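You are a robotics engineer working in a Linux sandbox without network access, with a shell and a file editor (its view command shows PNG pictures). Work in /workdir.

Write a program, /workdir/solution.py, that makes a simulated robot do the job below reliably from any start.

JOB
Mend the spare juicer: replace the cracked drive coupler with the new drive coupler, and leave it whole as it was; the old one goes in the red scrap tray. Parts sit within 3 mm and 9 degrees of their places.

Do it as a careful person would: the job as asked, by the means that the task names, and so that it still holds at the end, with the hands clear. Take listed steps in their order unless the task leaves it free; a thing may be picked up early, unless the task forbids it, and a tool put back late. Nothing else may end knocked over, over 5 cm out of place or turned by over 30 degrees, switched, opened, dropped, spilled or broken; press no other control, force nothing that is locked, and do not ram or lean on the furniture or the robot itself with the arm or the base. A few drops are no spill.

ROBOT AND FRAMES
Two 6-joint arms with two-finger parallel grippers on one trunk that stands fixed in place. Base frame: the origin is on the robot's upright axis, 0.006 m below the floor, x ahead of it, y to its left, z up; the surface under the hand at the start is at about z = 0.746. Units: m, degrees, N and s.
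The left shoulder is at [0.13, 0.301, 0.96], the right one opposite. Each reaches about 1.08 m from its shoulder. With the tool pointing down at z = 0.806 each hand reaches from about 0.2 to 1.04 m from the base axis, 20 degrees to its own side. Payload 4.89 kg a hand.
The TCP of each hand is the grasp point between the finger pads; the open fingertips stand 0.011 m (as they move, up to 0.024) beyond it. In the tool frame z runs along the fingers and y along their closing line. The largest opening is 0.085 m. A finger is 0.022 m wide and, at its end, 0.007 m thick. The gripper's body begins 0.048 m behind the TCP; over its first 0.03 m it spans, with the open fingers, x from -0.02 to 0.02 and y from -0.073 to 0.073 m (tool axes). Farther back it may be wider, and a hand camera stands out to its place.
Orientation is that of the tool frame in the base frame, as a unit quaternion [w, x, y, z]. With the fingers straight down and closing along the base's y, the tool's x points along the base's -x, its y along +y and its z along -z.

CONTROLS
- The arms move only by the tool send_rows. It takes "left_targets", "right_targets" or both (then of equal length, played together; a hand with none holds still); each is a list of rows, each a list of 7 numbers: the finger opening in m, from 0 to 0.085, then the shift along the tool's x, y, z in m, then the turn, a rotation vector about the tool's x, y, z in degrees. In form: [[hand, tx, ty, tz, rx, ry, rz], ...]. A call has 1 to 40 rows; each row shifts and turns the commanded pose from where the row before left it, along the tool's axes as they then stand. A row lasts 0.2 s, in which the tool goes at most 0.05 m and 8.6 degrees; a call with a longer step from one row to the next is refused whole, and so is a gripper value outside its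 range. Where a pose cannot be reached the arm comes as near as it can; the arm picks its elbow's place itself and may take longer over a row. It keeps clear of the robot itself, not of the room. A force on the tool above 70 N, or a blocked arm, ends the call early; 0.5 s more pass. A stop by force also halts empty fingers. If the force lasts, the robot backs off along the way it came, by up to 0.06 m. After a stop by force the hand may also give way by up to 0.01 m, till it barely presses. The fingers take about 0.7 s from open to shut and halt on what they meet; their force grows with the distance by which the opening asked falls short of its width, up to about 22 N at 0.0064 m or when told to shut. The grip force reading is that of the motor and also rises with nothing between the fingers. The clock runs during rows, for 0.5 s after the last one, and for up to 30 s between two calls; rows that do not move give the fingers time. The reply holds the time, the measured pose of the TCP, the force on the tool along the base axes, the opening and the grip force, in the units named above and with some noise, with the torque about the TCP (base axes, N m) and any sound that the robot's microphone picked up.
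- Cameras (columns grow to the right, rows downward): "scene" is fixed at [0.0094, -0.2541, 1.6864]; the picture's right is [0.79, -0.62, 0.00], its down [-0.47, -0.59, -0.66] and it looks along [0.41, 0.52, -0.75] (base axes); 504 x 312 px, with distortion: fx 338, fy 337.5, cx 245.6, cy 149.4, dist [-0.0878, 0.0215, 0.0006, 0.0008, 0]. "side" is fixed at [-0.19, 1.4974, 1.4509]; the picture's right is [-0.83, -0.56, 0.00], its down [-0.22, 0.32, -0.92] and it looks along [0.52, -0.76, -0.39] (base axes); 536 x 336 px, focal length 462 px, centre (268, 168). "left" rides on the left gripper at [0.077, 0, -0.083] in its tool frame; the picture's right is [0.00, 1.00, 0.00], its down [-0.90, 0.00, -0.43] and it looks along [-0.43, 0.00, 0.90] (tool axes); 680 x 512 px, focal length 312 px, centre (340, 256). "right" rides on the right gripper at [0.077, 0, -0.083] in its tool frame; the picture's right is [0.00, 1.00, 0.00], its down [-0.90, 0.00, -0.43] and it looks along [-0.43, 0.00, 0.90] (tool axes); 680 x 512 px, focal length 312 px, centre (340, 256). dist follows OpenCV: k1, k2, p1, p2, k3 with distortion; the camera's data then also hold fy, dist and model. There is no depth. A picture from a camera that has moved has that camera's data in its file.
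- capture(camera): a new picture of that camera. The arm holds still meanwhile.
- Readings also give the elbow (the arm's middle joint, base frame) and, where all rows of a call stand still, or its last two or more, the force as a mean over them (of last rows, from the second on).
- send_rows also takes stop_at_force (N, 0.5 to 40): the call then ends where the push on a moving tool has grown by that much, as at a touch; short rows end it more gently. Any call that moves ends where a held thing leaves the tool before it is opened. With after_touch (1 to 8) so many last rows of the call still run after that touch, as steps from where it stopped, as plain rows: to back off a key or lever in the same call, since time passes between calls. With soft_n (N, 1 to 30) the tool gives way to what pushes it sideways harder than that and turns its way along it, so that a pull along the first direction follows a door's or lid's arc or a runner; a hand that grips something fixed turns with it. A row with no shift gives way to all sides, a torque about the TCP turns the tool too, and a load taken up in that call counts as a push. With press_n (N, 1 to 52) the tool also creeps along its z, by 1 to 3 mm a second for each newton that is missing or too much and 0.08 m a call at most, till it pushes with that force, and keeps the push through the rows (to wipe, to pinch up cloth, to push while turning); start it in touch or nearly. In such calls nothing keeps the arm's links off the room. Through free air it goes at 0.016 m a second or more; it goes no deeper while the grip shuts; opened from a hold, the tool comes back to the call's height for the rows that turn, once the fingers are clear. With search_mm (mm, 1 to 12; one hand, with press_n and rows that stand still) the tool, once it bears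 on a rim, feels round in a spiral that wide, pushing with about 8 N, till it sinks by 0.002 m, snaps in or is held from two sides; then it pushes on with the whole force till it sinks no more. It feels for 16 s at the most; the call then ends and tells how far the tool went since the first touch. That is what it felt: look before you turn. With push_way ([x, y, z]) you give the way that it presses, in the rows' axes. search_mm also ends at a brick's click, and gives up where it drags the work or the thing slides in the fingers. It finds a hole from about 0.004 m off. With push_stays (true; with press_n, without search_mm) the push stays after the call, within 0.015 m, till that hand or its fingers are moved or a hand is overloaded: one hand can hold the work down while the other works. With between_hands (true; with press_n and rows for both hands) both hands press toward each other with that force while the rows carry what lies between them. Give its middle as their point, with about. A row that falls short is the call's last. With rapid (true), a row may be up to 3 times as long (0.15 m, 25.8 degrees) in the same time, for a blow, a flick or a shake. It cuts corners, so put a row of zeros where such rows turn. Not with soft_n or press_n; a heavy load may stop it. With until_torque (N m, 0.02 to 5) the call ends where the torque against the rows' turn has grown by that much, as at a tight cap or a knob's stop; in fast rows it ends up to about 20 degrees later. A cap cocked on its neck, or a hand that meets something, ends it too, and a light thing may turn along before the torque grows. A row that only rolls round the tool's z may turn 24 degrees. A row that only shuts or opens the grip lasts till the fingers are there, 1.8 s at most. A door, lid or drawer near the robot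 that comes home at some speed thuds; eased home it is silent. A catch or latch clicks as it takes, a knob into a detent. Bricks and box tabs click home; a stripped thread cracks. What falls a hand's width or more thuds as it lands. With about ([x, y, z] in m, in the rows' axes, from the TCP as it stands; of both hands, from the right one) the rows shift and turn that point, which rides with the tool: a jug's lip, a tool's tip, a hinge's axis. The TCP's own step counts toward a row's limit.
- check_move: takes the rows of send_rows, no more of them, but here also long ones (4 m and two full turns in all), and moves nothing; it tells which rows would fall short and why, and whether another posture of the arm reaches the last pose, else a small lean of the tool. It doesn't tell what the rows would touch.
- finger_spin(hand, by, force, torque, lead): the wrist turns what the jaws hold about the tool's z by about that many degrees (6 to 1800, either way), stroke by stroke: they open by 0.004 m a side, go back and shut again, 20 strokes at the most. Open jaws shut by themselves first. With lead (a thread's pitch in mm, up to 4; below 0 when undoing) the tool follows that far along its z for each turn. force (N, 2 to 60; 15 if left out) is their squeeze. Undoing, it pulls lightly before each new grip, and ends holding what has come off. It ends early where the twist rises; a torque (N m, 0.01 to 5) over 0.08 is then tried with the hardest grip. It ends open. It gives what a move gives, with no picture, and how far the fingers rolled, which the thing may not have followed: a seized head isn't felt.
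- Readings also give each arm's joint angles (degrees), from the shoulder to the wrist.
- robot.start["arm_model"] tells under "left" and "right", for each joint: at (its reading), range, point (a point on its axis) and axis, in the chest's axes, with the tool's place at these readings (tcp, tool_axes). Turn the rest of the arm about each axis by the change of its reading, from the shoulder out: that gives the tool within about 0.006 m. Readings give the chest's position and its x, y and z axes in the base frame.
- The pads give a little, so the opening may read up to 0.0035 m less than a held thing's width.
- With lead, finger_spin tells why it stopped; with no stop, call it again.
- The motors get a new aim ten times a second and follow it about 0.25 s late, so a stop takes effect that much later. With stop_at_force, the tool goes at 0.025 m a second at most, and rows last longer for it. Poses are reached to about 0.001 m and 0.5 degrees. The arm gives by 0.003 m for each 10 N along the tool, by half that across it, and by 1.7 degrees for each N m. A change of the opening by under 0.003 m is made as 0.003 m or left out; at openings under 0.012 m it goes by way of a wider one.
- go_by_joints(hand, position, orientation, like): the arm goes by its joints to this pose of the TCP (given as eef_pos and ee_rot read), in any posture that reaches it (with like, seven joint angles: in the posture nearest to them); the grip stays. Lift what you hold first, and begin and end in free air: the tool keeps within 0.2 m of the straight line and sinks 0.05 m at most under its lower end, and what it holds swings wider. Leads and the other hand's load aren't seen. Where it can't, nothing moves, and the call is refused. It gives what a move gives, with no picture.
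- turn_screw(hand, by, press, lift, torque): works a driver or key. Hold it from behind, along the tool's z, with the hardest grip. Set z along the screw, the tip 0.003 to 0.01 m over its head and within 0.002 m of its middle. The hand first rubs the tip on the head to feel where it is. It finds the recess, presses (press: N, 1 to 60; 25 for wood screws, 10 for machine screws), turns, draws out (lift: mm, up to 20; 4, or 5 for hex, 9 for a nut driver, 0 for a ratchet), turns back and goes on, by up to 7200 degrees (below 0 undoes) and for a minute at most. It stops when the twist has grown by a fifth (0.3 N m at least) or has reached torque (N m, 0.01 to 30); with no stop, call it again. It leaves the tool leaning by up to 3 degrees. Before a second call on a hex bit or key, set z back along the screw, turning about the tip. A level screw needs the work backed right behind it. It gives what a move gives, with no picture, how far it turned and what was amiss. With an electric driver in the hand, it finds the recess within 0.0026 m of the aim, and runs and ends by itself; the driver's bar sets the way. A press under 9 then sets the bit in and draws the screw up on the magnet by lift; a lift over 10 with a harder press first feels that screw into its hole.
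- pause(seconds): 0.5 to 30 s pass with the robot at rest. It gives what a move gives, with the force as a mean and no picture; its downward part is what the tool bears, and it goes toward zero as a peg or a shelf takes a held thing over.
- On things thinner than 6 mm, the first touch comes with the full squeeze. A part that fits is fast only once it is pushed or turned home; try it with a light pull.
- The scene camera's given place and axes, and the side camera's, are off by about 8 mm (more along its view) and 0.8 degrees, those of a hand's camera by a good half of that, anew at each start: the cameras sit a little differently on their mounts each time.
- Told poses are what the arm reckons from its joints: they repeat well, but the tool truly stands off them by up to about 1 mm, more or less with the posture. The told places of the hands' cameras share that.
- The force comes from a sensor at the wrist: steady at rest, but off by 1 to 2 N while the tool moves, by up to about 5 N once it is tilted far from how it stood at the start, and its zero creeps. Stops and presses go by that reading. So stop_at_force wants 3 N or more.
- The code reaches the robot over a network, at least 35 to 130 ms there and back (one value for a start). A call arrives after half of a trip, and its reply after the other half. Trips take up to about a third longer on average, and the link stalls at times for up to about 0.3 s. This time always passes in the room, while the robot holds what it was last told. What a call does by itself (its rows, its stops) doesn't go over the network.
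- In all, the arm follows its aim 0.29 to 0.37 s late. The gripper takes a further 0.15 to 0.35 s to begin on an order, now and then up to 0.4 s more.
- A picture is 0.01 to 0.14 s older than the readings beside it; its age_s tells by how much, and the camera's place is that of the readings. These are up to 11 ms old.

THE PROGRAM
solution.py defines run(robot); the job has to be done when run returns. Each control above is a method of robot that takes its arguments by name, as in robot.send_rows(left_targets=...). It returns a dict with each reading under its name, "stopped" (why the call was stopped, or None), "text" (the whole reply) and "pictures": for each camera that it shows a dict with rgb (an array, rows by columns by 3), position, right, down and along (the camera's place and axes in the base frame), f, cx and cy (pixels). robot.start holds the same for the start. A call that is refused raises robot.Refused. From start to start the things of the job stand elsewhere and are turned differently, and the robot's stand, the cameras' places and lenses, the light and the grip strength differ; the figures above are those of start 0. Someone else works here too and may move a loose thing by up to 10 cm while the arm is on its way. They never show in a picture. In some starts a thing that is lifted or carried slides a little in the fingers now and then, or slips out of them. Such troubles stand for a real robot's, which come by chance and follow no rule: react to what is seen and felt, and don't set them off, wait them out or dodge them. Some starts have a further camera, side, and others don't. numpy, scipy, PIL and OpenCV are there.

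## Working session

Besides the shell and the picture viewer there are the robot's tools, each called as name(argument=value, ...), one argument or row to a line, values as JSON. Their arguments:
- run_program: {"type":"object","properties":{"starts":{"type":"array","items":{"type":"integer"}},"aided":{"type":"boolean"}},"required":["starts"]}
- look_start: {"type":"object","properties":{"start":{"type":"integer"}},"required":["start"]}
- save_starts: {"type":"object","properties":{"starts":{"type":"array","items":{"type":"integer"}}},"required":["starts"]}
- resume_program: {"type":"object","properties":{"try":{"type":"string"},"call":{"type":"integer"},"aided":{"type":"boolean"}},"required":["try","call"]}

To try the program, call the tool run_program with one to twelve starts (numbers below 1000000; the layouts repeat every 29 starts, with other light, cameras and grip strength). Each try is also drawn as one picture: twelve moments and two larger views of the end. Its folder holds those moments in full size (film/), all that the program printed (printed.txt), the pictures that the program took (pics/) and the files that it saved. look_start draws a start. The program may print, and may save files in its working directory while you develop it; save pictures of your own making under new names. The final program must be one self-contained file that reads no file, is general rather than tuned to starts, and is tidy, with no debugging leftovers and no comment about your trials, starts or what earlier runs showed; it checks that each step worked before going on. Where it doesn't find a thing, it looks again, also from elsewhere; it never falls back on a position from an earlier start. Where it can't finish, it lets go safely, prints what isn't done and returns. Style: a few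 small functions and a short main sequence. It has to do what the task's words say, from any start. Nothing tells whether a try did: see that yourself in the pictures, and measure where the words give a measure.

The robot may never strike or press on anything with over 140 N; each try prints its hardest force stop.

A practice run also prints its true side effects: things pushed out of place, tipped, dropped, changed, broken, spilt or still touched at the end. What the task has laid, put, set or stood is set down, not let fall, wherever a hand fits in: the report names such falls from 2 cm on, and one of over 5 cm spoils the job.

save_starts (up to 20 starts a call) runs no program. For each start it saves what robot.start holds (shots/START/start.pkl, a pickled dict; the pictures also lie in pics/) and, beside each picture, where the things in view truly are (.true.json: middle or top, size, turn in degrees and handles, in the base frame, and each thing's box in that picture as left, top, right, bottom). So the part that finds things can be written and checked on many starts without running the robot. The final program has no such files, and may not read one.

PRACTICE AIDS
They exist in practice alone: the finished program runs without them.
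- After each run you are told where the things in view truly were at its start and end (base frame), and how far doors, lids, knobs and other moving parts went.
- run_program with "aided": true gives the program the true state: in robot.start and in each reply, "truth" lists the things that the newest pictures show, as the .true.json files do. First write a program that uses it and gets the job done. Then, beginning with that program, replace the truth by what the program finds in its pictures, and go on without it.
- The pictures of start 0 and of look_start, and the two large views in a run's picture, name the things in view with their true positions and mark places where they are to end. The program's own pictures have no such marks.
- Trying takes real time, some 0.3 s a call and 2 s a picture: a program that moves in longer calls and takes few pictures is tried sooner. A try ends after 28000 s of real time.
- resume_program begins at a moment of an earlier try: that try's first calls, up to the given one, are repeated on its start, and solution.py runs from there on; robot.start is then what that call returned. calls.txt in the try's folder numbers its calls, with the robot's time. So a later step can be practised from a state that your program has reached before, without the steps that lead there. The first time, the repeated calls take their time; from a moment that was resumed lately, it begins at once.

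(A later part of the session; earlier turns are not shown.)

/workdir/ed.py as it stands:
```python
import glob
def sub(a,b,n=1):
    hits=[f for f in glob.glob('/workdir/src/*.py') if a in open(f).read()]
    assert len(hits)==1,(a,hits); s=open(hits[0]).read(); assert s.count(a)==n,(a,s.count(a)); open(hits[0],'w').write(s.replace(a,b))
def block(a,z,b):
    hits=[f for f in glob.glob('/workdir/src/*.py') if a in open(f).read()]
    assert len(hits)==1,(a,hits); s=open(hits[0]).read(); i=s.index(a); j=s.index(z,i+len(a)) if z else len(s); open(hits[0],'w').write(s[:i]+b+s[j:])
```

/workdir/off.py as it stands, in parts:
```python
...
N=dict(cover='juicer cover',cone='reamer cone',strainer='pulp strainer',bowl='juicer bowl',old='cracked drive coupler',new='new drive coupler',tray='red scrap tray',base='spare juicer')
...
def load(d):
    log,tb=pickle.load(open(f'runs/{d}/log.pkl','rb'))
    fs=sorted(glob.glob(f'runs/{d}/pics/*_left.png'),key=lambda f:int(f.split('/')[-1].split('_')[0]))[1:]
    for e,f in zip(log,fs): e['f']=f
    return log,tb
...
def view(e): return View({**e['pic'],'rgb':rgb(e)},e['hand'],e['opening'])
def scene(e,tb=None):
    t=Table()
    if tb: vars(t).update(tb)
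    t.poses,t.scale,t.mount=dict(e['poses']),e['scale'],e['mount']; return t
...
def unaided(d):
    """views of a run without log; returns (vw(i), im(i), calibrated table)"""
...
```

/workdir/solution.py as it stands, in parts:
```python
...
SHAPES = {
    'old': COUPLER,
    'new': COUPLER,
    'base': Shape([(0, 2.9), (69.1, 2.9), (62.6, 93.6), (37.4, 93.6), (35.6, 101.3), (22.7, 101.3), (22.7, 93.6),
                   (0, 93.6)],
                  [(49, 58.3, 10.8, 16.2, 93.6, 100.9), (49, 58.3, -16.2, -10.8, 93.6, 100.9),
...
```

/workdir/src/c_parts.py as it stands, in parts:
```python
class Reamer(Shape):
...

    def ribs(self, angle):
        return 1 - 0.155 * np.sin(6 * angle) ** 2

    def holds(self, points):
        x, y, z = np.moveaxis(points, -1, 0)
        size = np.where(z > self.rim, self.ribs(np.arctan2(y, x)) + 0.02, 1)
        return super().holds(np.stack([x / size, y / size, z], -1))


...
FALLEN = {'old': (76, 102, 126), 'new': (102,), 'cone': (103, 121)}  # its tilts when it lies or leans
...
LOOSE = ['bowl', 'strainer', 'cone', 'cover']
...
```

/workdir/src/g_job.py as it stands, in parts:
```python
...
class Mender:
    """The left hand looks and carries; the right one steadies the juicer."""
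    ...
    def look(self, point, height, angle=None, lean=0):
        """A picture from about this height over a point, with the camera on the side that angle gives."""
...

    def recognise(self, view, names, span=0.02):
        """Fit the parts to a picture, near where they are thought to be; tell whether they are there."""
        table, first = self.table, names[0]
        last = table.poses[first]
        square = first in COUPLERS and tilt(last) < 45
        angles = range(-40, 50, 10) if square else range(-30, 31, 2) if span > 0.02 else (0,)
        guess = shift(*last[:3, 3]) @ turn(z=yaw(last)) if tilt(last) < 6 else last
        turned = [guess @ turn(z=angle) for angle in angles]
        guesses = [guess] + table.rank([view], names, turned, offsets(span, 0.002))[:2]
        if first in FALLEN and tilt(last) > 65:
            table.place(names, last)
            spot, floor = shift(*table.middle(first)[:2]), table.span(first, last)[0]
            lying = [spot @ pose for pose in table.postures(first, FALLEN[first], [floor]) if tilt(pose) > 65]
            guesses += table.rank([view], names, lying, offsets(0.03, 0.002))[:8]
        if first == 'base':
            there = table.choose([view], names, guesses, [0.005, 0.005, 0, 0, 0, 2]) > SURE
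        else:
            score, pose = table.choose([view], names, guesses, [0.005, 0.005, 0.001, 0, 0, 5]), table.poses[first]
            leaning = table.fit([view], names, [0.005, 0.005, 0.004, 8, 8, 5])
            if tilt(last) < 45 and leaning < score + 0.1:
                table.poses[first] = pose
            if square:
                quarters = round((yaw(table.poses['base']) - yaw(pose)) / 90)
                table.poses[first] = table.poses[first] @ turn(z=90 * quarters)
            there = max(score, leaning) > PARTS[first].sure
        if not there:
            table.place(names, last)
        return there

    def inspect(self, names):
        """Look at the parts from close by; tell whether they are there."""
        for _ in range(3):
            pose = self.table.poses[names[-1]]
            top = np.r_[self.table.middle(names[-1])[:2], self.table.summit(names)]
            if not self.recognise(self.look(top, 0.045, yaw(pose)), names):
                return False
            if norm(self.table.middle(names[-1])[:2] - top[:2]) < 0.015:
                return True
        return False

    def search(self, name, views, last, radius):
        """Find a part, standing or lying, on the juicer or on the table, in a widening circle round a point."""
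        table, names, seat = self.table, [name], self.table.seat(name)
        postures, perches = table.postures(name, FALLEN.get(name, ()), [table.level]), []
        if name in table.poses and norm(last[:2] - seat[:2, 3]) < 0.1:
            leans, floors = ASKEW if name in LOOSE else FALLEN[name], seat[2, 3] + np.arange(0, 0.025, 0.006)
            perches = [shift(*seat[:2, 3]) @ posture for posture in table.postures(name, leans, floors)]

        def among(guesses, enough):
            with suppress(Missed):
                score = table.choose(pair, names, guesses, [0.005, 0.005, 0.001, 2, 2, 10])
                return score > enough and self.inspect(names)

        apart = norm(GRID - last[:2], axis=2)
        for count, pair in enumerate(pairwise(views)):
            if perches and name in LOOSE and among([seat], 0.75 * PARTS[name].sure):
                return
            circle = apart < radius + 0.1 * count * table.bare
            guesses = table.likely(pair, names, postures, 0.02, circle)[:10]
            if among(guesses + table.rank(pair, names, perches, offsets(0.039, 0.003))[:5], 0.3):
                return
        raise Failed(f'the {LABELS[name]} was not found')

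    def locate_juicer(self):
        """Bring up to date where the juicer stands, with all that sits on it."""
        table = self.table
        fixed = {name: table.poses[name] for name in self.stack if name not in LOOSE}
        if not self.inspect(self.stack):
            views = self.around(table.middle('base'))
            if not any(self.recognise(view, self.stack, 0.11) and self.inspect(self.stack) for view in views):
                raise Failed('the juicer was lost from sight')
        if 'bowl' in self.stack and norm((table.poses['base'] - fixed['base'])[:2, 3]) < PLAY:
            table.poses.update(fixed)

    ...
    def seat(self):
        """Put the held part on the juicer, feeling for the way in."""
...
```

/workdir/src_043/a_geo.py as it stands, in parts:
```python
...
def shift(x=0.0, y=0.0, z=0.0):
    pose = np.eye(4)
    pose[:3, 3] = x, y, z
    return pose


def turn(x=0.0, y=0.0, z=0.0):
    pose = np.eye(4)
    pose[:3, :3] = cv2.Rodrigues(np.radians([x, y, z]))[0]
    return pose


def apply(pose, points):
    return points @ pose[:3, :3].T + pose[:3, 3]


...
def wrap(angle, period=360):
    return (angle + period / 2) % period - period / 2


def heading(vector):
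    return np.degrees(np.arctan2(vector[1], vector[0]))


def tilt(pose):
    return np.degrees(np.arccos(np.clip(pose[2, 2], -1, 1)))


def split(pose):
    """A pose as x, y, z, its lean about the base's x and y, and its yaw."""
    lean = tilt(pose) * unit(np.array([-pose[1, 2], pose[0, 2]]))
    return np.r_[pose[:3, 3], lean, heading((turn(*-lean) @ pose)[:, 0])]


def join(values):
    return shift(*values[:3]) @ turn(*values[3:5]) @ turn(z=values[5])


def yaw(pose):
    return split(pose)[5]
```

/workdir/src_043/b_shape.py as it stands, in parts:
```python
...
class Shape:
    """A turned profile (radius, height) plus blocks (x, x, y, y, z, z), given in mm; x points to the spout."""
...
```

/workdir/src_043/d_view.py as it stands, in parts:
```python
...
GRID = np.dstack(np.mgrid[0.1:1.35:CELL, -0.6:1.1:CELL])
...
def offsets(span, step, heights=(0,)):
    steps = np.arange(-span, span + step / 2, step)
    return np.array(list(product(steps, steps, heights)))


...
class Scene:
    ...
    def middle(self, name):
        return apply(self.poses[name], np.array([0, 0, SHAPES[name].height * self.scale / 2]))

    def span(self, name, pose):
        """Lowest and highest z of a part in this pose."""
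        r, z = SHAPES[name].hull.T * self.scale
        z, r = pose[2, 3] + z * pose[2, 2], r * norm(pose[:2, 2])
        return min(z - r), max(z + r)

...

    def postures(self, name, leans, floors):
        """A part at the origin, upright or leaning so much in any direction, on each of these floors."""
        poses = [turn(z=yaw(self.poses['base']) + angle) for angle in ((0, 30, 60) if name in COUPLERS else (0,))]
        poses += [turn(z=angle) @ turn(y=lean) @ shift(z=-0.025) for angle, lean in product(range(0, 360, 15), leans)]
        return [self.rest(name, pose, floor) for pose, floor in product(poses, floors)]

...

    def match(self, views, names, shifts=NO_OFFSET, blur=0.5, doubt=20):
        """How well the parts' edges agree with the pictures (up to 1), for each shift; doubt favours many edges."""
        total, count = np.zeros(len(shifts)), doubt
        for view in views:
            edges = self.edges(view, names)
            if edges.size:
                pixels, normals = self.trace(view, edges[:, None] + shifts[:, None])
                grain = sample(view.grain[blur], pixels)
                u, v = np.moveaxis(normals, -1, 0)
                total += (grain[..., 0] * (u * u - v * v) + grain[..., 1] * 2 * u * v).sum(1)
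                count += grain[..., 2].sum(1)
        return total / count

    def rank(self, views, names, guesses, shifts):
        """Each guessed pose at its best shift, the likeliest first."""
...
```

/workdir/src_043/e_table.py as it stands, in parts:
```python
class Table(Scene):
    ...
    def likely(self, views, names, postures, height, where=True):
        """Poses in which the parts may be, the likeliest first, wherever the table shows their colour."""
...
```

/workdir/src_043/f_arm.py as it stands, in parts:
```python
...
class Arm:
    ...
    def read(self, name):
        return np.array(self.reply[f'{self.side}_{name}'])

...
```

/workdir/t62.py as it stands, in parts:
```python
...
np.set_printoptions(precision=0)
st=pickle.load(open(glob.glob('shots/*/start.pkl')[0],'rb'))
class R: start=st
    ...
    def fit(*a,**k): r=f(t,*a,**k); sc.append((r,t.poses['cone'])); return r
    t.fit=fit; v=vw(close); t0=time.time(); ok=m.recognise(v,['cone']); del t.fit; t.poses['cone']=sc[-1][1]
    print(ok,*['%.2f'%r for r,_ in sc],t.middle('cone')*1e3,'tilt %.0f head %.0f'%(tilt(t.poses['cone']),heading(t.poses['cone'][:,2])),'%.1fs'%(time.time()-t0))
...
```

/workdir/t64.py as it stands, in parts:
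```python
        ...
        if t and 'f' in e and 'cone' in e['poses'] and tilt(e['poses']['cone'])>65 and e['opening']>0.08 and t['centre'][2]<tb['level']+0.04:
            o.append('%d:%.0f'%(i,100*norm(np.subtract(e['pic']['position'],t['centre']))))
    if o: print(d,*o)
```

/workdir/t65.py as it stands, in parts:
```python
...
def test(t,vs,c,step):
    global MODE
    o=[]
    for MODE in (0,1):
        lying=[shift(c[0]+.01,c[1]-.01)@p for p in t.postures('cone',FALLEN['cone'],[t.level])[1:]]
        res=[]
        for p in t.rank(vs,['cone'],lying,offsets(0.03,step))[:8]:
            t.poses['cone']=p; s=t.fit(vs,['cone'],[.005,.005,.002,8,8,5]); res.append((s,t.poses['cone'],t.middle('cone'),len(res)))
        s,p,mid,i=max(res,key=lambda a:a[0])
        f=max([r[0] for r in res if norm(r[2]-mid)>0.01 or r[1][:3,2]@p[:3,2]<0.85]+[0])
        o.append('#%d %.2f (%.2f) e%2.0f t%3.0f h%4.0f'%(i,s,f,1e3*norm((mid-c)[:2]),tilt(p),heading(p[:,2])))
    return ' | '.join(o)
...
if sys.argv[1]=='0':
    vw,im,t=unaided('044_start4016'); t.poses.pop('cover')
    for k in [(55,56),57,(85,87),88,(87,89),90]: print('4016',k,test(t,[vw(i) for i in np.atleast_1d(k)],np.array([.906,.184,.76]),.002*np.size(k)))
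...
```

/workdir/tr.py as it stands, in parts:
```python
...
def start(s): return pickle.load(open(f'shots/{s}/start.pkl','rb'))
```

```bash
cd /workdir && sed -i "s/lying=\[shift(c\[0\]+.01,c\[1\]-.01)@p for p in t.postures('cone',FALLEN\['cone'\],\[t.level\])\[1:\]\]/lying=[shift(c[0]+.01,c[1]-.01)@turn(z=a)@p for p in t.postures('cone',FALLEN['cone'],[t.level])[1:] for a in ((0,5,10) if len(vs)==1 else (0,))]/" t65.py && (python3 t65.py 0 > o0.txt 2>&1 & python3 t65.py 1 > o1.txt 2>&1; wait); cat o0.txt o1.txt | grep -v ", "
```

```text
4016 57 #0 0.47 (0.39) e 2 t104 h-126 | #0 0.50 (0.37) e 2 t104 h-125
4016 88 #7 0.52 (0.00) e 1 t102 h-125 | #7 0.55 (0.00) e 1 t102 h-125
4016 90 #2 0.55 (0.00) e 1 t102 h-124 | #7 0.57 (0.00) e 1 t102 h-124
glass 61 #6 0.48 (0.00) e27 t129 h -57 | #6 0.48 (0.00) e27 t129 h -57
glass 65 #0 0.44 (0.00) e23 t115 h -39 | #6 0.43 (0.41) e30 t127 h -62
026 19 34 #0 0.46 (0.38) e 2 t122 h  94 | #5 0.45 (0.32) e 2 t122 h  94
026 19 36 #2 0.41 (0.30) e 2 t122 h  94 | #2 0.40 (0.31) e 2 t122 h  94
027 19 30 #7 0.48 (0.29) e 2 t122 h 121 | #1 0.46 (0.29) e 2 t121 h 122
027 19 78 #3 0.44 (0.32) e 3 t103 h-164 | #2 0.44 (0.31) e 3 t103 h-164
027 19 80 #1 0.54 (0.36) e 2 t103 h-165 | #0 0.53 (0.39) e 4 t105 h-165
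027 19 84 #2 0.52 (0.37) e 2 t104 h-165 | #0 0.54 (0.36) e 4 t105 h-165
027 19 89 #1 0.49 (0.37) e 2 t103 h-165 | #0 0.54 (0.36) e 3 t104 h-164
027 19 94 #3 0.50 (0.38) e 2 t104 h-164 | #0 0.52 (0.35) e 3 t104 h-164
027 27 43 #5 0.55 (0.28) e 3 t124 h-111 | #0 0.54 (0.28) e 3 t123 h-111
027 27 69 #1 0.53 (0.30) e 3 t123 h-101 | #1 0.52 (0.28) e 3 t123 h-101
027 27 104 #0 0.57 (0.34) e 1 t103 h-118 | #2 0.59 (0.34) e 2 t104 h-118
028 19 30 #0 0.48 (0.27) e 2 t121 h-148 | #0 0.45 (0.29) e 3 t121 h-148
028 19 37 #1 0.39 (0.28) e 3 t121 h-148 | #2 0.41 (0.29) e 3 t122 h-148
028 28 31 #1 0.57 (0.25) e 2 t121 h-178 | #0 0.53 (0.27) e 2 t121 h-178
028 28 51 #0 0.56 (0.29) e 3 t120 h-179 | #2 0.54 (0.27) e 3 t120 h-179
028 28 55 #2 0.52 (0.23) e 3 t120 h-179 | #0 0.51 (0.26) e 3 t120 h-179
026 25 40 #0 0.51 (0.30) e 2 t102 h -50 | #0 0.53 (0.32) e 2 t102 h -50
027 22 37 #5 0.52 (0.27) e 3 t124 h 178 | #5 0.50 (0.25) e 3 t124 h 178
027 22 38 #6 0.54 (0.27) e 2 t123 h 178 | #1 0.52 (0.25) e 3 t123 h 178
027 28 36 #0 0.55 (0.42) e 3 t121 h-173 | #2 0.53 (0.27) e 3 t121 h-173
028 25 30 #1 0.45 (0.26) e 3 t123 h 136 | #0 0.41 (0.27) e 2 t119 h 135
028 25 34 #0 0.44 (0.29) e 3 t123 h 135 | #4 0.42 (0.30) e 3 t123 h 135
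030 2007 47 #1 0.63 (0.35) e 1 t104 h-176 | #1 0.60 (0.37) e 2 t104 h-176
030 2007 51 #5 0.50 (0.38) e 1 t104 h-175 | #1 0.54 (0.37) e 2 t104 h-176
```

```bash
cd /workdir && cat > e72.py <<'E'
from ed import *
sub("def postures(self, name, leans, floors):","def postures(self, name, leans, floors, step=15):")
sub("""        poses += [turn(z=angle) @ turn(y=lean) @ shift(z=-0.025) for angle, lean in product(range(0, 360, 15), leans)]
""","""        poses += [turn(z=way) @ turn(y=lean) @ shift(z=-0.025) for way, lean in product(range(0, 360, step), leans)]
""")
block("""        if first in FALLEN and tilt(last) > 65:
""","""        if first == 'base':
""","""        if first in FALLEN and tilt(last) > 65:  # from afar it is hard to tell which way it points
            spot, floor = shift(*apply(last, np.array([0, 0, 0.025]))[:2]), table.span(first, last)[0]
            lying = [spot @ pose for pose in table.postures(first, FALLEN[first], [floor], 5) if tilt(pose) > 65]
            guesses += table.rank([view], names, lying, offsets(0.03, 0.002))[:8]
""")
sub("""        apart = norm(GRID - last[:2], axis=2)
        for count""","""        apart = norm(GRID - last[:2], axis=2)
        if name in LOOSE:
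            apart[~table.bare & (norm(GRID - seat[:2, 3], axis=2) > 0.15)] *= 3  # other things stand there
        for count""")
sub("""            circle = apart < radius + 0.1 * count * table.bare
            guesses = table.likely(pair, names, postures, 0.02, circle)[:10]
""","""            guesses = table.likely(pair, names, postures, 0.02, apart < radius + 0.1 * count)[:10]
""")
E
python3 e72.py && python3 t62.py; diff -r src src_043 | grep -c '^[<>]'; cat > t66.py <<'E'
from off import *
np.set_printoptions(precision=0)
st=pickle.load(open(glob.glob('shots/*/start.pkl')[0],'rb'))
class R: start=st
m=Mender(R)
for f in sorted(glob.glob('runs/0[234]*/log.pkl')):
    d=f.split('/')[1]; log,tb=load(d); o=[]
    for i,e in enumerate(log):
      for k in ('new','old','cone'):
        tr=(e.get('truth') or {}).get(N[k])
        if tr and 'f' in e and k in e['poses'] and tilt(e['poses'][k])>65 and e['opening']>0.08:
            t=m.table=scene(e,tb)
            if norm(np.subtract(e['pic']['position'],tr['centre']))<0.24 and norm((e['hand'][:2,3]-t.middle(k)[:2]))<0.04 and norm(t.middle(k)-tr['centre'])<0.03:
                ok=m.recognise(view(e),[k]); o.append('%s%s%.0f'%(k[0],':' if ok else '!',1e3*norm((t.middle(k)-tr['centre'])[:2])))
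    if o: print(d,*o)
E
python3 t66.py
```

```text
bare guesses 7 (55, 56) 0.48 [917. 189. 754.] tilt 122 head -14 -> True 0.30 0.29 0.30 0.30 0.29 0.29 0.29 0.29 0.27 0.26 0.30 0.38 [918. 187. 749.] tilt 129 head 5 3.0s
bare guesses 4 (85, 87) 0.63 [924. 195. 754.] tilt 127 head 16 -> True 0.18 0.20 0.49 0.40 0.39 0.29 0.29 0.32 0.29 0.28 0.51 0.50 [907. 185. 760.] tilt 102 head -125 2.7s
bare guesses 3 (87, 89) 0.51 [924. 196. 753.] tilt 127 head 15 -> True 0.20 0.20 0.51 0.43 0.40 0.34 0.33 0.33 0.31 0.30 0.53 0.50 [907. 185. 760.] tilt 102 head -124 2.6s
bare guesses 0 (58, 60) 0.62 [ 941. -321.  754.] tilt 122 head -1 -> True 0.10 0.31 0.42 0.41 0.38 0.44 0.39 0.40 0.40 0.41 0.43 0.41 [ 914. -339.  757.] tilt 118 head -51 2.8s
bare guesses 0 (60, 64) 0.62 [ 941. -321.  754.] tilt 122 head -1 -> True 0.10 0.32 0.43 0.43 0.40 0.41 0.41 0.38 0.41 0.40 0.43 0.46 [ 915. -339.  761.] tilt 116 head -37 2.6s
18
024_start22 n:6 n:4 n:1 n:1 n:1
024_start24 n:2
026_start19 n:1 c:2 c:2
026_start22 n:2
026_start25 n:1 n:1 c:2
027_start19 n:2 n:2 c:4 c:4 n:2 n:2 n:3 n:3 c:3 c:2 c:2 c:2 c:2 c:2 c:2
027_start22 n:2 n:2 c:3 c:4 n:1 n:1
027_start27 n:2 n:2 c:4 c:4 n:2 n:2 c:3 c:3 n:2 n:2 c:1
027_start28 n:2 n:2 c:4 c:4 n:3 n:3
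028_start19 n:2 n:2 c:4 c:4 c:4 c:4 c:3 c:4
028_start25 n:1 n:1 c:3 c:5 c:3 c:3 c:3 c:3
028_start28 n:2 n:2 c:4 c:4 n:2 n:2 c:4 c:5 c:4 c:2 c:4 c:4
030_start2007 c:2 c:1
040_start3035 c:2
```

```bash
cd /workdir && cat runs/044_start4021/printed.txt; grep -n -i "70\|stop" runs/044_start4021/calls.txt | grep -v stop_at | head; head -5 runs/044_start4021/calls.txt; wc -l runs/044_start4021/calls.txt; cat build.py
```

```text
The juicer is mended.
55:55 170.9 s send_rows
70:70 212.1 s send_rows
89:89 270.7 s send_rows
127:127 370.2 s send_rows
170:170 473.7 s send_rows
1 6.4 s send_rows
2 8.9 s send_rows
3 9.0 s capture
4 13.5 s send_rows
5 13.6 s capture
221 runs/044_start4021/calls.txt
import glob,sys,dims,textwrap
def fmt(rows): return '['+', '.join('('+',\0'.join('%g'%round(float(v),1) for v in r)+')' for r in rows)+']'
def shape(v,head,ind,tail):
    out=textwrap.fill(head+('Reamer(' if 'cone' in head else 'Shape(')+fmt(v[0])+(',' if v[1] else ')'+tail),118,subsequent_indent=' '*(len(head)+7))
    if v[1]: out+='\n'+textwrap.fill(' '*(len(head)+6)+fmt(v[1])+')'+tail,118,subsequent_indent=' '*(len(head)+7))
    return out.replace('\0',' ')
def source(debug):
    sp=dims.specs(dims.D)
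    sh=shape(sp['old'],'COUPLER = ',0,'')+"\nSHAPES = {\n    'old': COUPLER,\n    'new': COUPLER,\n"+'\n'.join(shape(v,"    '%s': "%k,4,',') for k,v in sp.items() if k not in('old','new'))+'\n}'
    return ''.join(open(f).read() for f in sorted(glob.glob('/workdir/src/*.py')) if debug or 'z_' not in f).replace('@SHAPES@',sh)
if __name__=='__main__':
    s=source('clean' not in sys.argv)+''.join(open(f).read() for f in sys.argv[1:] if f.endswith('.py')); compile(s,'solution.py','exec'); open('/workdir/solution.py','w').write(s); print(s.count('\n'),'lines')
```

```bash
cd /workdir && cat > t67.py <<'E'
from off import *
import sys
cone=SHAPES['cone']; star=cone.straight
def edges(eye):
    cone.straight=star if MODE==0 or eye[2]>0.8*norm(eye[:2]) else []
    r=Shape.edges(cone,eye); cone.straight=star; return r
cone.edges=edges
rng=np.random.default_rng(0)
def test(t,vs,c,h):
    global MODE
    o=[]; ds=rng.uniform(-.012,.012,(3,2))
    for MODE,step in ((0,.002),(1,.002),(0,.0012),(1,.0012)):
      r=[]
      for d in ds:
        lying=[shift(*c[:2]+d)@p for p in t.postures('cone',FALLEN['cone'],[t.level],5)[1:]]
        for i,p in enumerate(t.rank(vs,['cone'],lying,offsets(0.024,step))):
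            t.poses['cone']=p
            if norm((t.middle('cone')-c)[:2])<.006 and abs(wrap(heading(p[:,2])-h))<9: break
        r.append(i)
      o.append(str(r))
    return ' | '.join(o)
S={'026_start19':[(34,94),(36,94)],'027_start19':[(78,-164),(89,-164)],'028_start19':[(37,-148)],'028_start25':[(30,135)],'027_start28':[(36,-173)],'030_start2007':[(51,-176)]}
if sys.argv[1]=='0':
    vw,im,t=unaided('044_start4016'); t.poses.pop('cover')
    for k in [57,88]: print('4016',k,test(t,[vw(k)],np.array([.906,.184,.76]),-125))
for d in (list(S)[:1],list(S)[1:])[int(sys.argv[1])]:
    log,tb=load(d)
    for k,h in S[d]:
        e=log[k]; print(d[:3],d[9:],k,test(scene(e,tb),[view(e)],np.array(e['truth'][N['cone']]['centre']),h))
E
time (python3 t67.py 0 > o0.txt 2>&1 & python3 t67.py 1 > o1.txt 2>&1; wait); cat o0.txt o1.txt
```

```text
4016 57 [2, 0, 16] | [2, 0, 5] | [1, 0, 12] | [0, 0, 5]
4016 88 [0, 0, 0] | [0, 0, 0] | [0, 0, 0] | [0, 0, 0]
026 19 34 [0, 0, 0] | [0, 0, 0] | [0, 0, 0] | [0, 0, 0]
026 19 36 [0, 0, 0] | [0, 0, 0] | [0, 0, 0] | [0, 0, 0]
027 19 78 [0, 0, 0] | [0, 0, 0] | [0, 0, 0] | [0, 0, 0]
027 19 89 [0, 0, 0] | [0, 0, 0] | [0, 0, 0] | [0, 0, 0]
028 19 37 [0, 0, 0] | [0, 0, 0] | [0, 0, 0] | [0, 0, 0]
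028 25 30 [0, 0, 0] | [0, 0, 0] | [0, 0, 0] | [0, 0, 0]
027 28 36 [0, 0, 0] | [0, 0, 0] | [0, 0, 0] | [0, 0, 0]
030 2007 51 [0, 0, 0] | [0, 0, 0] | [0, 0, 0] | [0, 0, 0]
real	3m23.667s
user	5m29.877s
sys	0m4.519s
```

```bash
cd /workdir && cat > e73.py <<'E'
from ed import *
sub("""    def ribs(self, angle):
        return 1 - 0.155 * np.sin(6 * angle) ** 2
""","""    def ribs(self, angle):
        return 1 - 0.155 * np.sin(6 * angle) ** 2

    def edges(self, eye):
        \"\"\"The star doesn't show from the side.\"\"\"
        hidden = len(self.straight[0]) if eye[2] < 0.45 * norm(eye[:2]) else 0
        return [values[hidden:] for values in super().edges(eye)]
""")
E
python3 e73.py && python3 t62.py | head -3; python3 t66.py; cat src/z_debug.py | grep -n -B2 -A12 "_DROPS" | head -60; cat drop_seat.py
```

```text
bare guesses 7 (55, 56) 0.48 [917. 189. 754.] tilt 122 head -14 -> True 0.29 0.29 0.30 0.32 0.30 0.31 0.29 0.30 0.25 0.26 0.32 0.38 [918. 187. 749.] tilt 129 head 5 2.8s
bare guesses 4 (85, 87) 0.63 [924. 195. 754.] tilt 127 head 16 -> True 0.18 0.19 0.53 0.42 0.41 0.29 0.31 0.32 0.31 0.27 0.53 0.51 [907. 185. 760.] tilt 102 head -125 2.9s
bare guesses 3 (87, 89) 0.48 [925. 194. 753.] tilt 123 head 1 -> True 0.16 0.18 0.56 0.45 0.42 0.35 0.36 0.35 0.32 0.32 0.52 0.51 [907. 185. 760.] tilt 102 head -125 2.9s
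024_start22 n:6 n:4 n:1 n:1 n:1
024_start24 n:2
026_start19 n:1 c:4 c:3
026_start22 n:2
026_start25 n:1 n:1 c:2
027_start19 n:2 n:2 c:4 c:4 n:2 n:2 n:3 n:3 c:4 c:2 c:2 c:2 c:2 c:2 c:2
027_start22 n:2 n:2 c:3 c:4 n:1 n:1
027_start27 n:2 n:2 c:4 c:4 n:2 n:2 c:3 c:4 n:2 n:2 c:3
027_start28 n:2 n:2 c:4 c:4 n:3 n:3
028_start19 n:2 n:2 c:4 c:4 c:4 c:4 c:4 c:4
028_start25 n:1 n:1 c:3 c:4 c:3 c:3 c:3 c:3
028_start28 n:2 n:2 c:4 c:4 n:2 n:2 c:4 c:5 c:4 c:4 c:4 c:4
030_start2007 c:2 c:4
040_start3035 c:4
27-_wrap(Mender, 'best', lambda s, a, k, r: (lambda t: t > 0 and _say('   TROUBLE %.0f' % (1e3 * t)))(s.trouble(s.left, [r], *a[1:])[0]))
28-
29:_DROPS = set()
30-_lower = Mender.lower
31-def _dropping(s, hand):
32-    key = s.held, 'seat' if norm((hand - s.table.poses['base'])[:2, 3]) < 0.075 else 'park'
33:    if key in _DROPS:
34:        _DROPS.remove(key); _say('DROP', *key)
35-        rng = np.random.default_rng(int(s.left.reply['time'] * 100))
36-        s.left.move(shift(*rng.normal(0, 0.0015, 2), -0.028 if key[1] == 'park' else 0.005) @ s.left.hand() @ turn(*rng.normal(0, 2, 3)))
37-        s.left.fingers(PARTS[s.held].gap); s.left.send(np.zeros((3, 6))); s.left.fingers(0)
38-        if s.left.read('opening') < 0.002: raise Missed('it slipped in the fingers')
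39-    return _lower(s, hand)
40-Mender.lower = _dropping
41-_wrap(Mender, '__init__', lambda s, a, k, r: _M.extend([s, 0]))
42-_wrap(Mender, 'recognise', lambda s, a, k, r: _say('   rec', r, _err(a[1][0])))
43-_wrap(Scene, 'choose', lambda s, a, k, r: _say('   fit p%d' % (len(_LOG) - 1), '+'.join(a[1]), '%.2f' % r, _v(s.poses[a[1][0]]), _err(a[1][0])))
44-_wrap(Scene, 'calibrate', lambda s, a, k, r: _say('calib %.3f' % s.scale, s.match(a[0] + a[1], WHOLE) * 100, _v(s.mount)))
45-_wrap(Mender, 'check_hold', lambda s, a, k, r: _say('   hold', _v(s.in_hand)))
46-_wrap(Table, 'find_tray', lambda s, a, k, r: _say('   tray', r, s.tray if s.tray is None else s.tray * 1e3, _TT.get('red scrap tray', {}).get('centre')))
_DROPS.update(product(LOOSE, ['seat']))
```

```bash
cd /workdir && cat > e74.py <<'E'
from ed import *
import re
f='/workdir/src/g_job.py'; s=open(f).read(); i=s.index('    def recognise('); j=s.index('    def inspect(')
b=s[i:j].replace('[view]','views').replace('self, view, names','self, views, names').replace('to a picture,','to the pictures,')
open(f,'w').write(s[:i]+b+s[j:])
sub("""            if not self.recognise(self.look(top, 0.045, yaw(pose)), names):
""","""            sides = (90, 0) if names == ['cone'] and tilt(pose) > 65 else (0,)
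            if not self.recognise([self.look(top, 0.045, yaw(pose) + side) for side in sides], names):
""")
sub("""Look at the parts from close by; tell""","""Look at the parts from close by, at a fallen cone from two sides; tell""")
sub("self.recognise(view, self.stack, 0.11)","self.recognise([view], self.stack, 0.11)")
E
python3 e74.py; grep -n "recognise" src/*; sed -i 's/m.recognise(v,/m.recognise([vw({57:88,88:57,90:57,61:65,65:61}[close]),v],/' t62.py; python3 t62.py; python3 build.py x_lie.py
```

```text
src/g_job.py:145:    def recognise(self, views, names, span=0.02):
src/g_job.py:179:            if not self.recognise([self.look(top, 0.045, yaw(pose) + side) for side in sides], names):
src/g_job.py:215:            if not any(self.recognise([view], self.stack, 0.11) and self.inspect(self.stack) for view in views):
src/z_debug.py:42:_wrap(Mender, 'recognise', lambda s, a, k, r: _say('   rec', r, _err(a[1][0])))
bare guesses 7 (55, 56) 0.48 [917. 189. 754.] tilt 122 head -14 -> True 0.22 0.21 0.50 0.36 0.30 0.37 0.29 0.29 0.28 0.21 0.50 0.49 [906. 184. 757.] tilt 103 head -125 5.2s
bare guesses 4 (85, 87) 0.63 [924. 195. 754.] tilt 127 head 16 -> True 0.20 0.25 0.53 0.37 0.29 0.37 0.30 0.30 0.26 0.21 0.51 0.52 [906. 184. 757.] tilt 103 head -125 5.1s
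bare guesses 3 (87, 89) 0.48 [925. 194. 753.] tilt 123 head 1 -> True 0.19 0.18 0.54 0.39 0.37 0.34 0.35 0.32 0.26 0.26 0.51 0.53 [906. 184. 757.] tilt 103 head -125 5.5s
bare guesses 0 (58, 60) 0.62 [ 940. -321.  754.] tilt 124 head -2 -> True 0.07 0.33 0.45 0.44 0.45 0.45 0.44 0.43 0.44 0.42 0.45 0.45 [ 914. -339.  758.] tilt 117 head -50 4.9s
bare guesses 0 (60, 64) 0.62 [ 940. -321.  754.] tilt 123 head -2 -> True 0.12 0.33 0.46 0.43 0.45 0.45 0.44 0.42 0.44 0.41 0.45 0.45 [ 914. -339.  758.] tilt 117 head -50 5.1s
1300 lines
```

run_program(
  starts=[3036,3037,3038],
  aided=true,
)

```text
start 3036: the program ran to its end; ended at 805 s after 292 calls; force stops 0; side effects: none; picture: runs/045_start3036/film.png
truly, at the start (base frame, m): spare juicer middle [0.828, 0.209, 0.795], turned -61.0 degrees; new drive coupler middle [0.598, 0.268, 0.767], turned 160.0 degrees; juicer bowl middle [0.814, 0.201, 0.865], turned -61.0 degrees; pulp strainer middle [0.828, 0.209, 0.896], turned -61.0 degrees; reamer cone middle [0.828, 0.209, 0.913], turned -61.0 degrees; juicer cover middle [0.828, 0.209, 0.937], turned -61.0 degrees; scrap tray top [0.823, -0.209, 0.736], turned -59.0 degrees; spare juicer leaflet middle [0.812, 0.609, 0.869], turned -65.0 degrees
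truly, at the end (base frame, m): spare juicer middle [0.828, 0.209, 0.795], turned -61.0 degrees; new drive coupler middle [0.427, 0.538, 0.767], turned -63.0 degrees; juicer bowl middle [0.814, 0.201, 0.865], turned -61.0 degrees; pulp strainer middle [0.828, 0.209, 0.896], turned -61.0 degrees; reamer cone middle [0.686, -0.034, 0.762], turned -173.0 degrees; juicer cover middle [0.608, 0.45, 0.771], turned -62.0 degrees; cracked drive coupler middle [0.828, 0.209, 0.87], turned -61.0 degrees; scrap tray top [0.823, -0.209, 0.736], turned -59.0 degrees; red scrap tray middle [0.823, -0.209, 0.747], turned -59.0 degrees

start 3037: the program ran to its end; ended at 828 s after 296 calls; force stops 0; side effects: none; picture: runs/045_start3037/film.png
truly, at the start (base frame, m): spare juicer middle [0.615, 0.228, 0.796], turned -80.0 degrees; new drive coupler middle [0.453, 0.16, 0.77], turned 73.0 degrees; juicer bowl middle [0.6, 0.225, 0.863], turned -80.0 degrees; pulp strainer middle [0.615, 0.228, 0.892], turned -80.0 degrees; reamer cone middle [0.615, 0.228, 0.909], turned -80.0 degrees; juicer cover middle [0.615, 0.228, 0.932], turned -80.0 degrees; scrap tray top [0.379, -0.234, 0.741], turned -99.0 degrees; red scrap tray middle [0.379, -0.234, 0.752], turned -99.0 degrees
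truly, at the end (base frame, m): spare juicer middle [0.615, 0.228, 0.796], turned -80.0 degrees; new drive coupler middle [0.458, 0.33, 0.77], turned -77.0 degrees; juicer bowl middle [0.6, 0.225, 0.863], turned -80.0 degrees; pulp strainer middle [0.615, 0.228, 0.892], turned -80.0 degrees; reamer cone middle [0.606, 0.469, 0.765], turned 78.0 degrees; juicer cover middle [0.58, -0.03, 0.774], turned -80.0 degrees; cracked drive coupler middle [0.615, 0.228, 0.868], turned -80.0 degrees; scrap tray top [0.379, -0.234, 0.741], turned -99.0 degrees; spare juicer leaflet middle [0.909, 0.398, 0.873], turned -91.0 degrees

start 3038: the program ran to its end; ended at 802 s after 293 calls; force stops 0; side effects: none; picture: runs/045_start3038/film.png
truly, at the start (base frame, m): spare juicer middle [0.709, 0.129, 0.794], turned -124.0 degrees; new drive coupler middle [0.654, 0.304, 0.767], turned -29.0 degrees; juicer bowl middle [0.696, 0.138, 0.862], turned -124.0 degrees; pulp strainer middle [0.709, 0.129, 0.892], turned -124.0 degrees; reamer cone middle [0.709, 0.129, 0.909], turned -124.0 degrees; juicer cover middle [0.709, 0.129, 0.932], turned -124.0 degrees; scrap tray top [0.453, -0.138, 0.737], turned -103.0 degrees; red scrap tray middle [0.453, -0.138, 0.748], turned -103.0 degrees; spare juicer leaflet middle [0.986, 0.424, 0.862], turned -99.0 degrees; juice glass middle [0.83, -0.331, 0.785], turned -103.0 degrees
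truly, at the end (base frame, m): spare juicer middle [0.709, 0.129, 0.794], turned -124.0 degrees; new drive coupler middle [0.527, 0.252, 0.767], turned 169.0 degrees; juicer bowl middle [0.696, 0.138, 0.862], turned -124.0 degrees; pulp strainer middle [0.709, 0.129, 0.892], turned -124.0 degrees; reamer cone middle [0.567, 0.393, 0.762], turned 75.0 degrees; juicer cover middle [0.73, 0.45, 0.771], turned -125.0 degrees; cracked drive coupler middle [0.709, 0.129, 0.867], turned -124.0 degrees; scrap tray top [0.453, -0.138, 0.737], turned -103.0 degrees
```

```bash
cd /workdir && python3 build.py clean && for d in runs/045_*; do echo $d; grep -hE "DROP|again|failed|rec False|Stopped" $d/out.txt $d/printed.txt | cut -c1-110 | sed -E 's/ +/ /g' | tr '\n' ';'; echo; done; awk 'length>120' solution.py | wc -l; python3 -m pyflakes solution.py 2>&1 | head
```

```text
1213 lines
runs/045_start3036
180 c60 DROP new dir 39;273 c98 DROP cone dir -33;392 c140 DROP new dir -37;489 c181 DROP cone dir -92;601 c222 DROP new dir -32;696 c260 DROP cone dir -165;
runs/045_start3037
182 c60 DROP new dir -38;276 c100 DROP cone dir 166;408 c143 DROP new dir 156;503 c181 DROP cone dir -81;625 c223 DROP new dir 99;721 c263 DROP cone dir 70;
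runs/045_start3038
186 c62 DROP new dir 7;277 c100 DROP cone dir -103;388 c141 DROP new dir 81;483 c179 DROP cone dir -108;595 c219 DROP new dir -167;707 c261 DROP cone dir 37;
0
python3.13: No module named pyflakes
```

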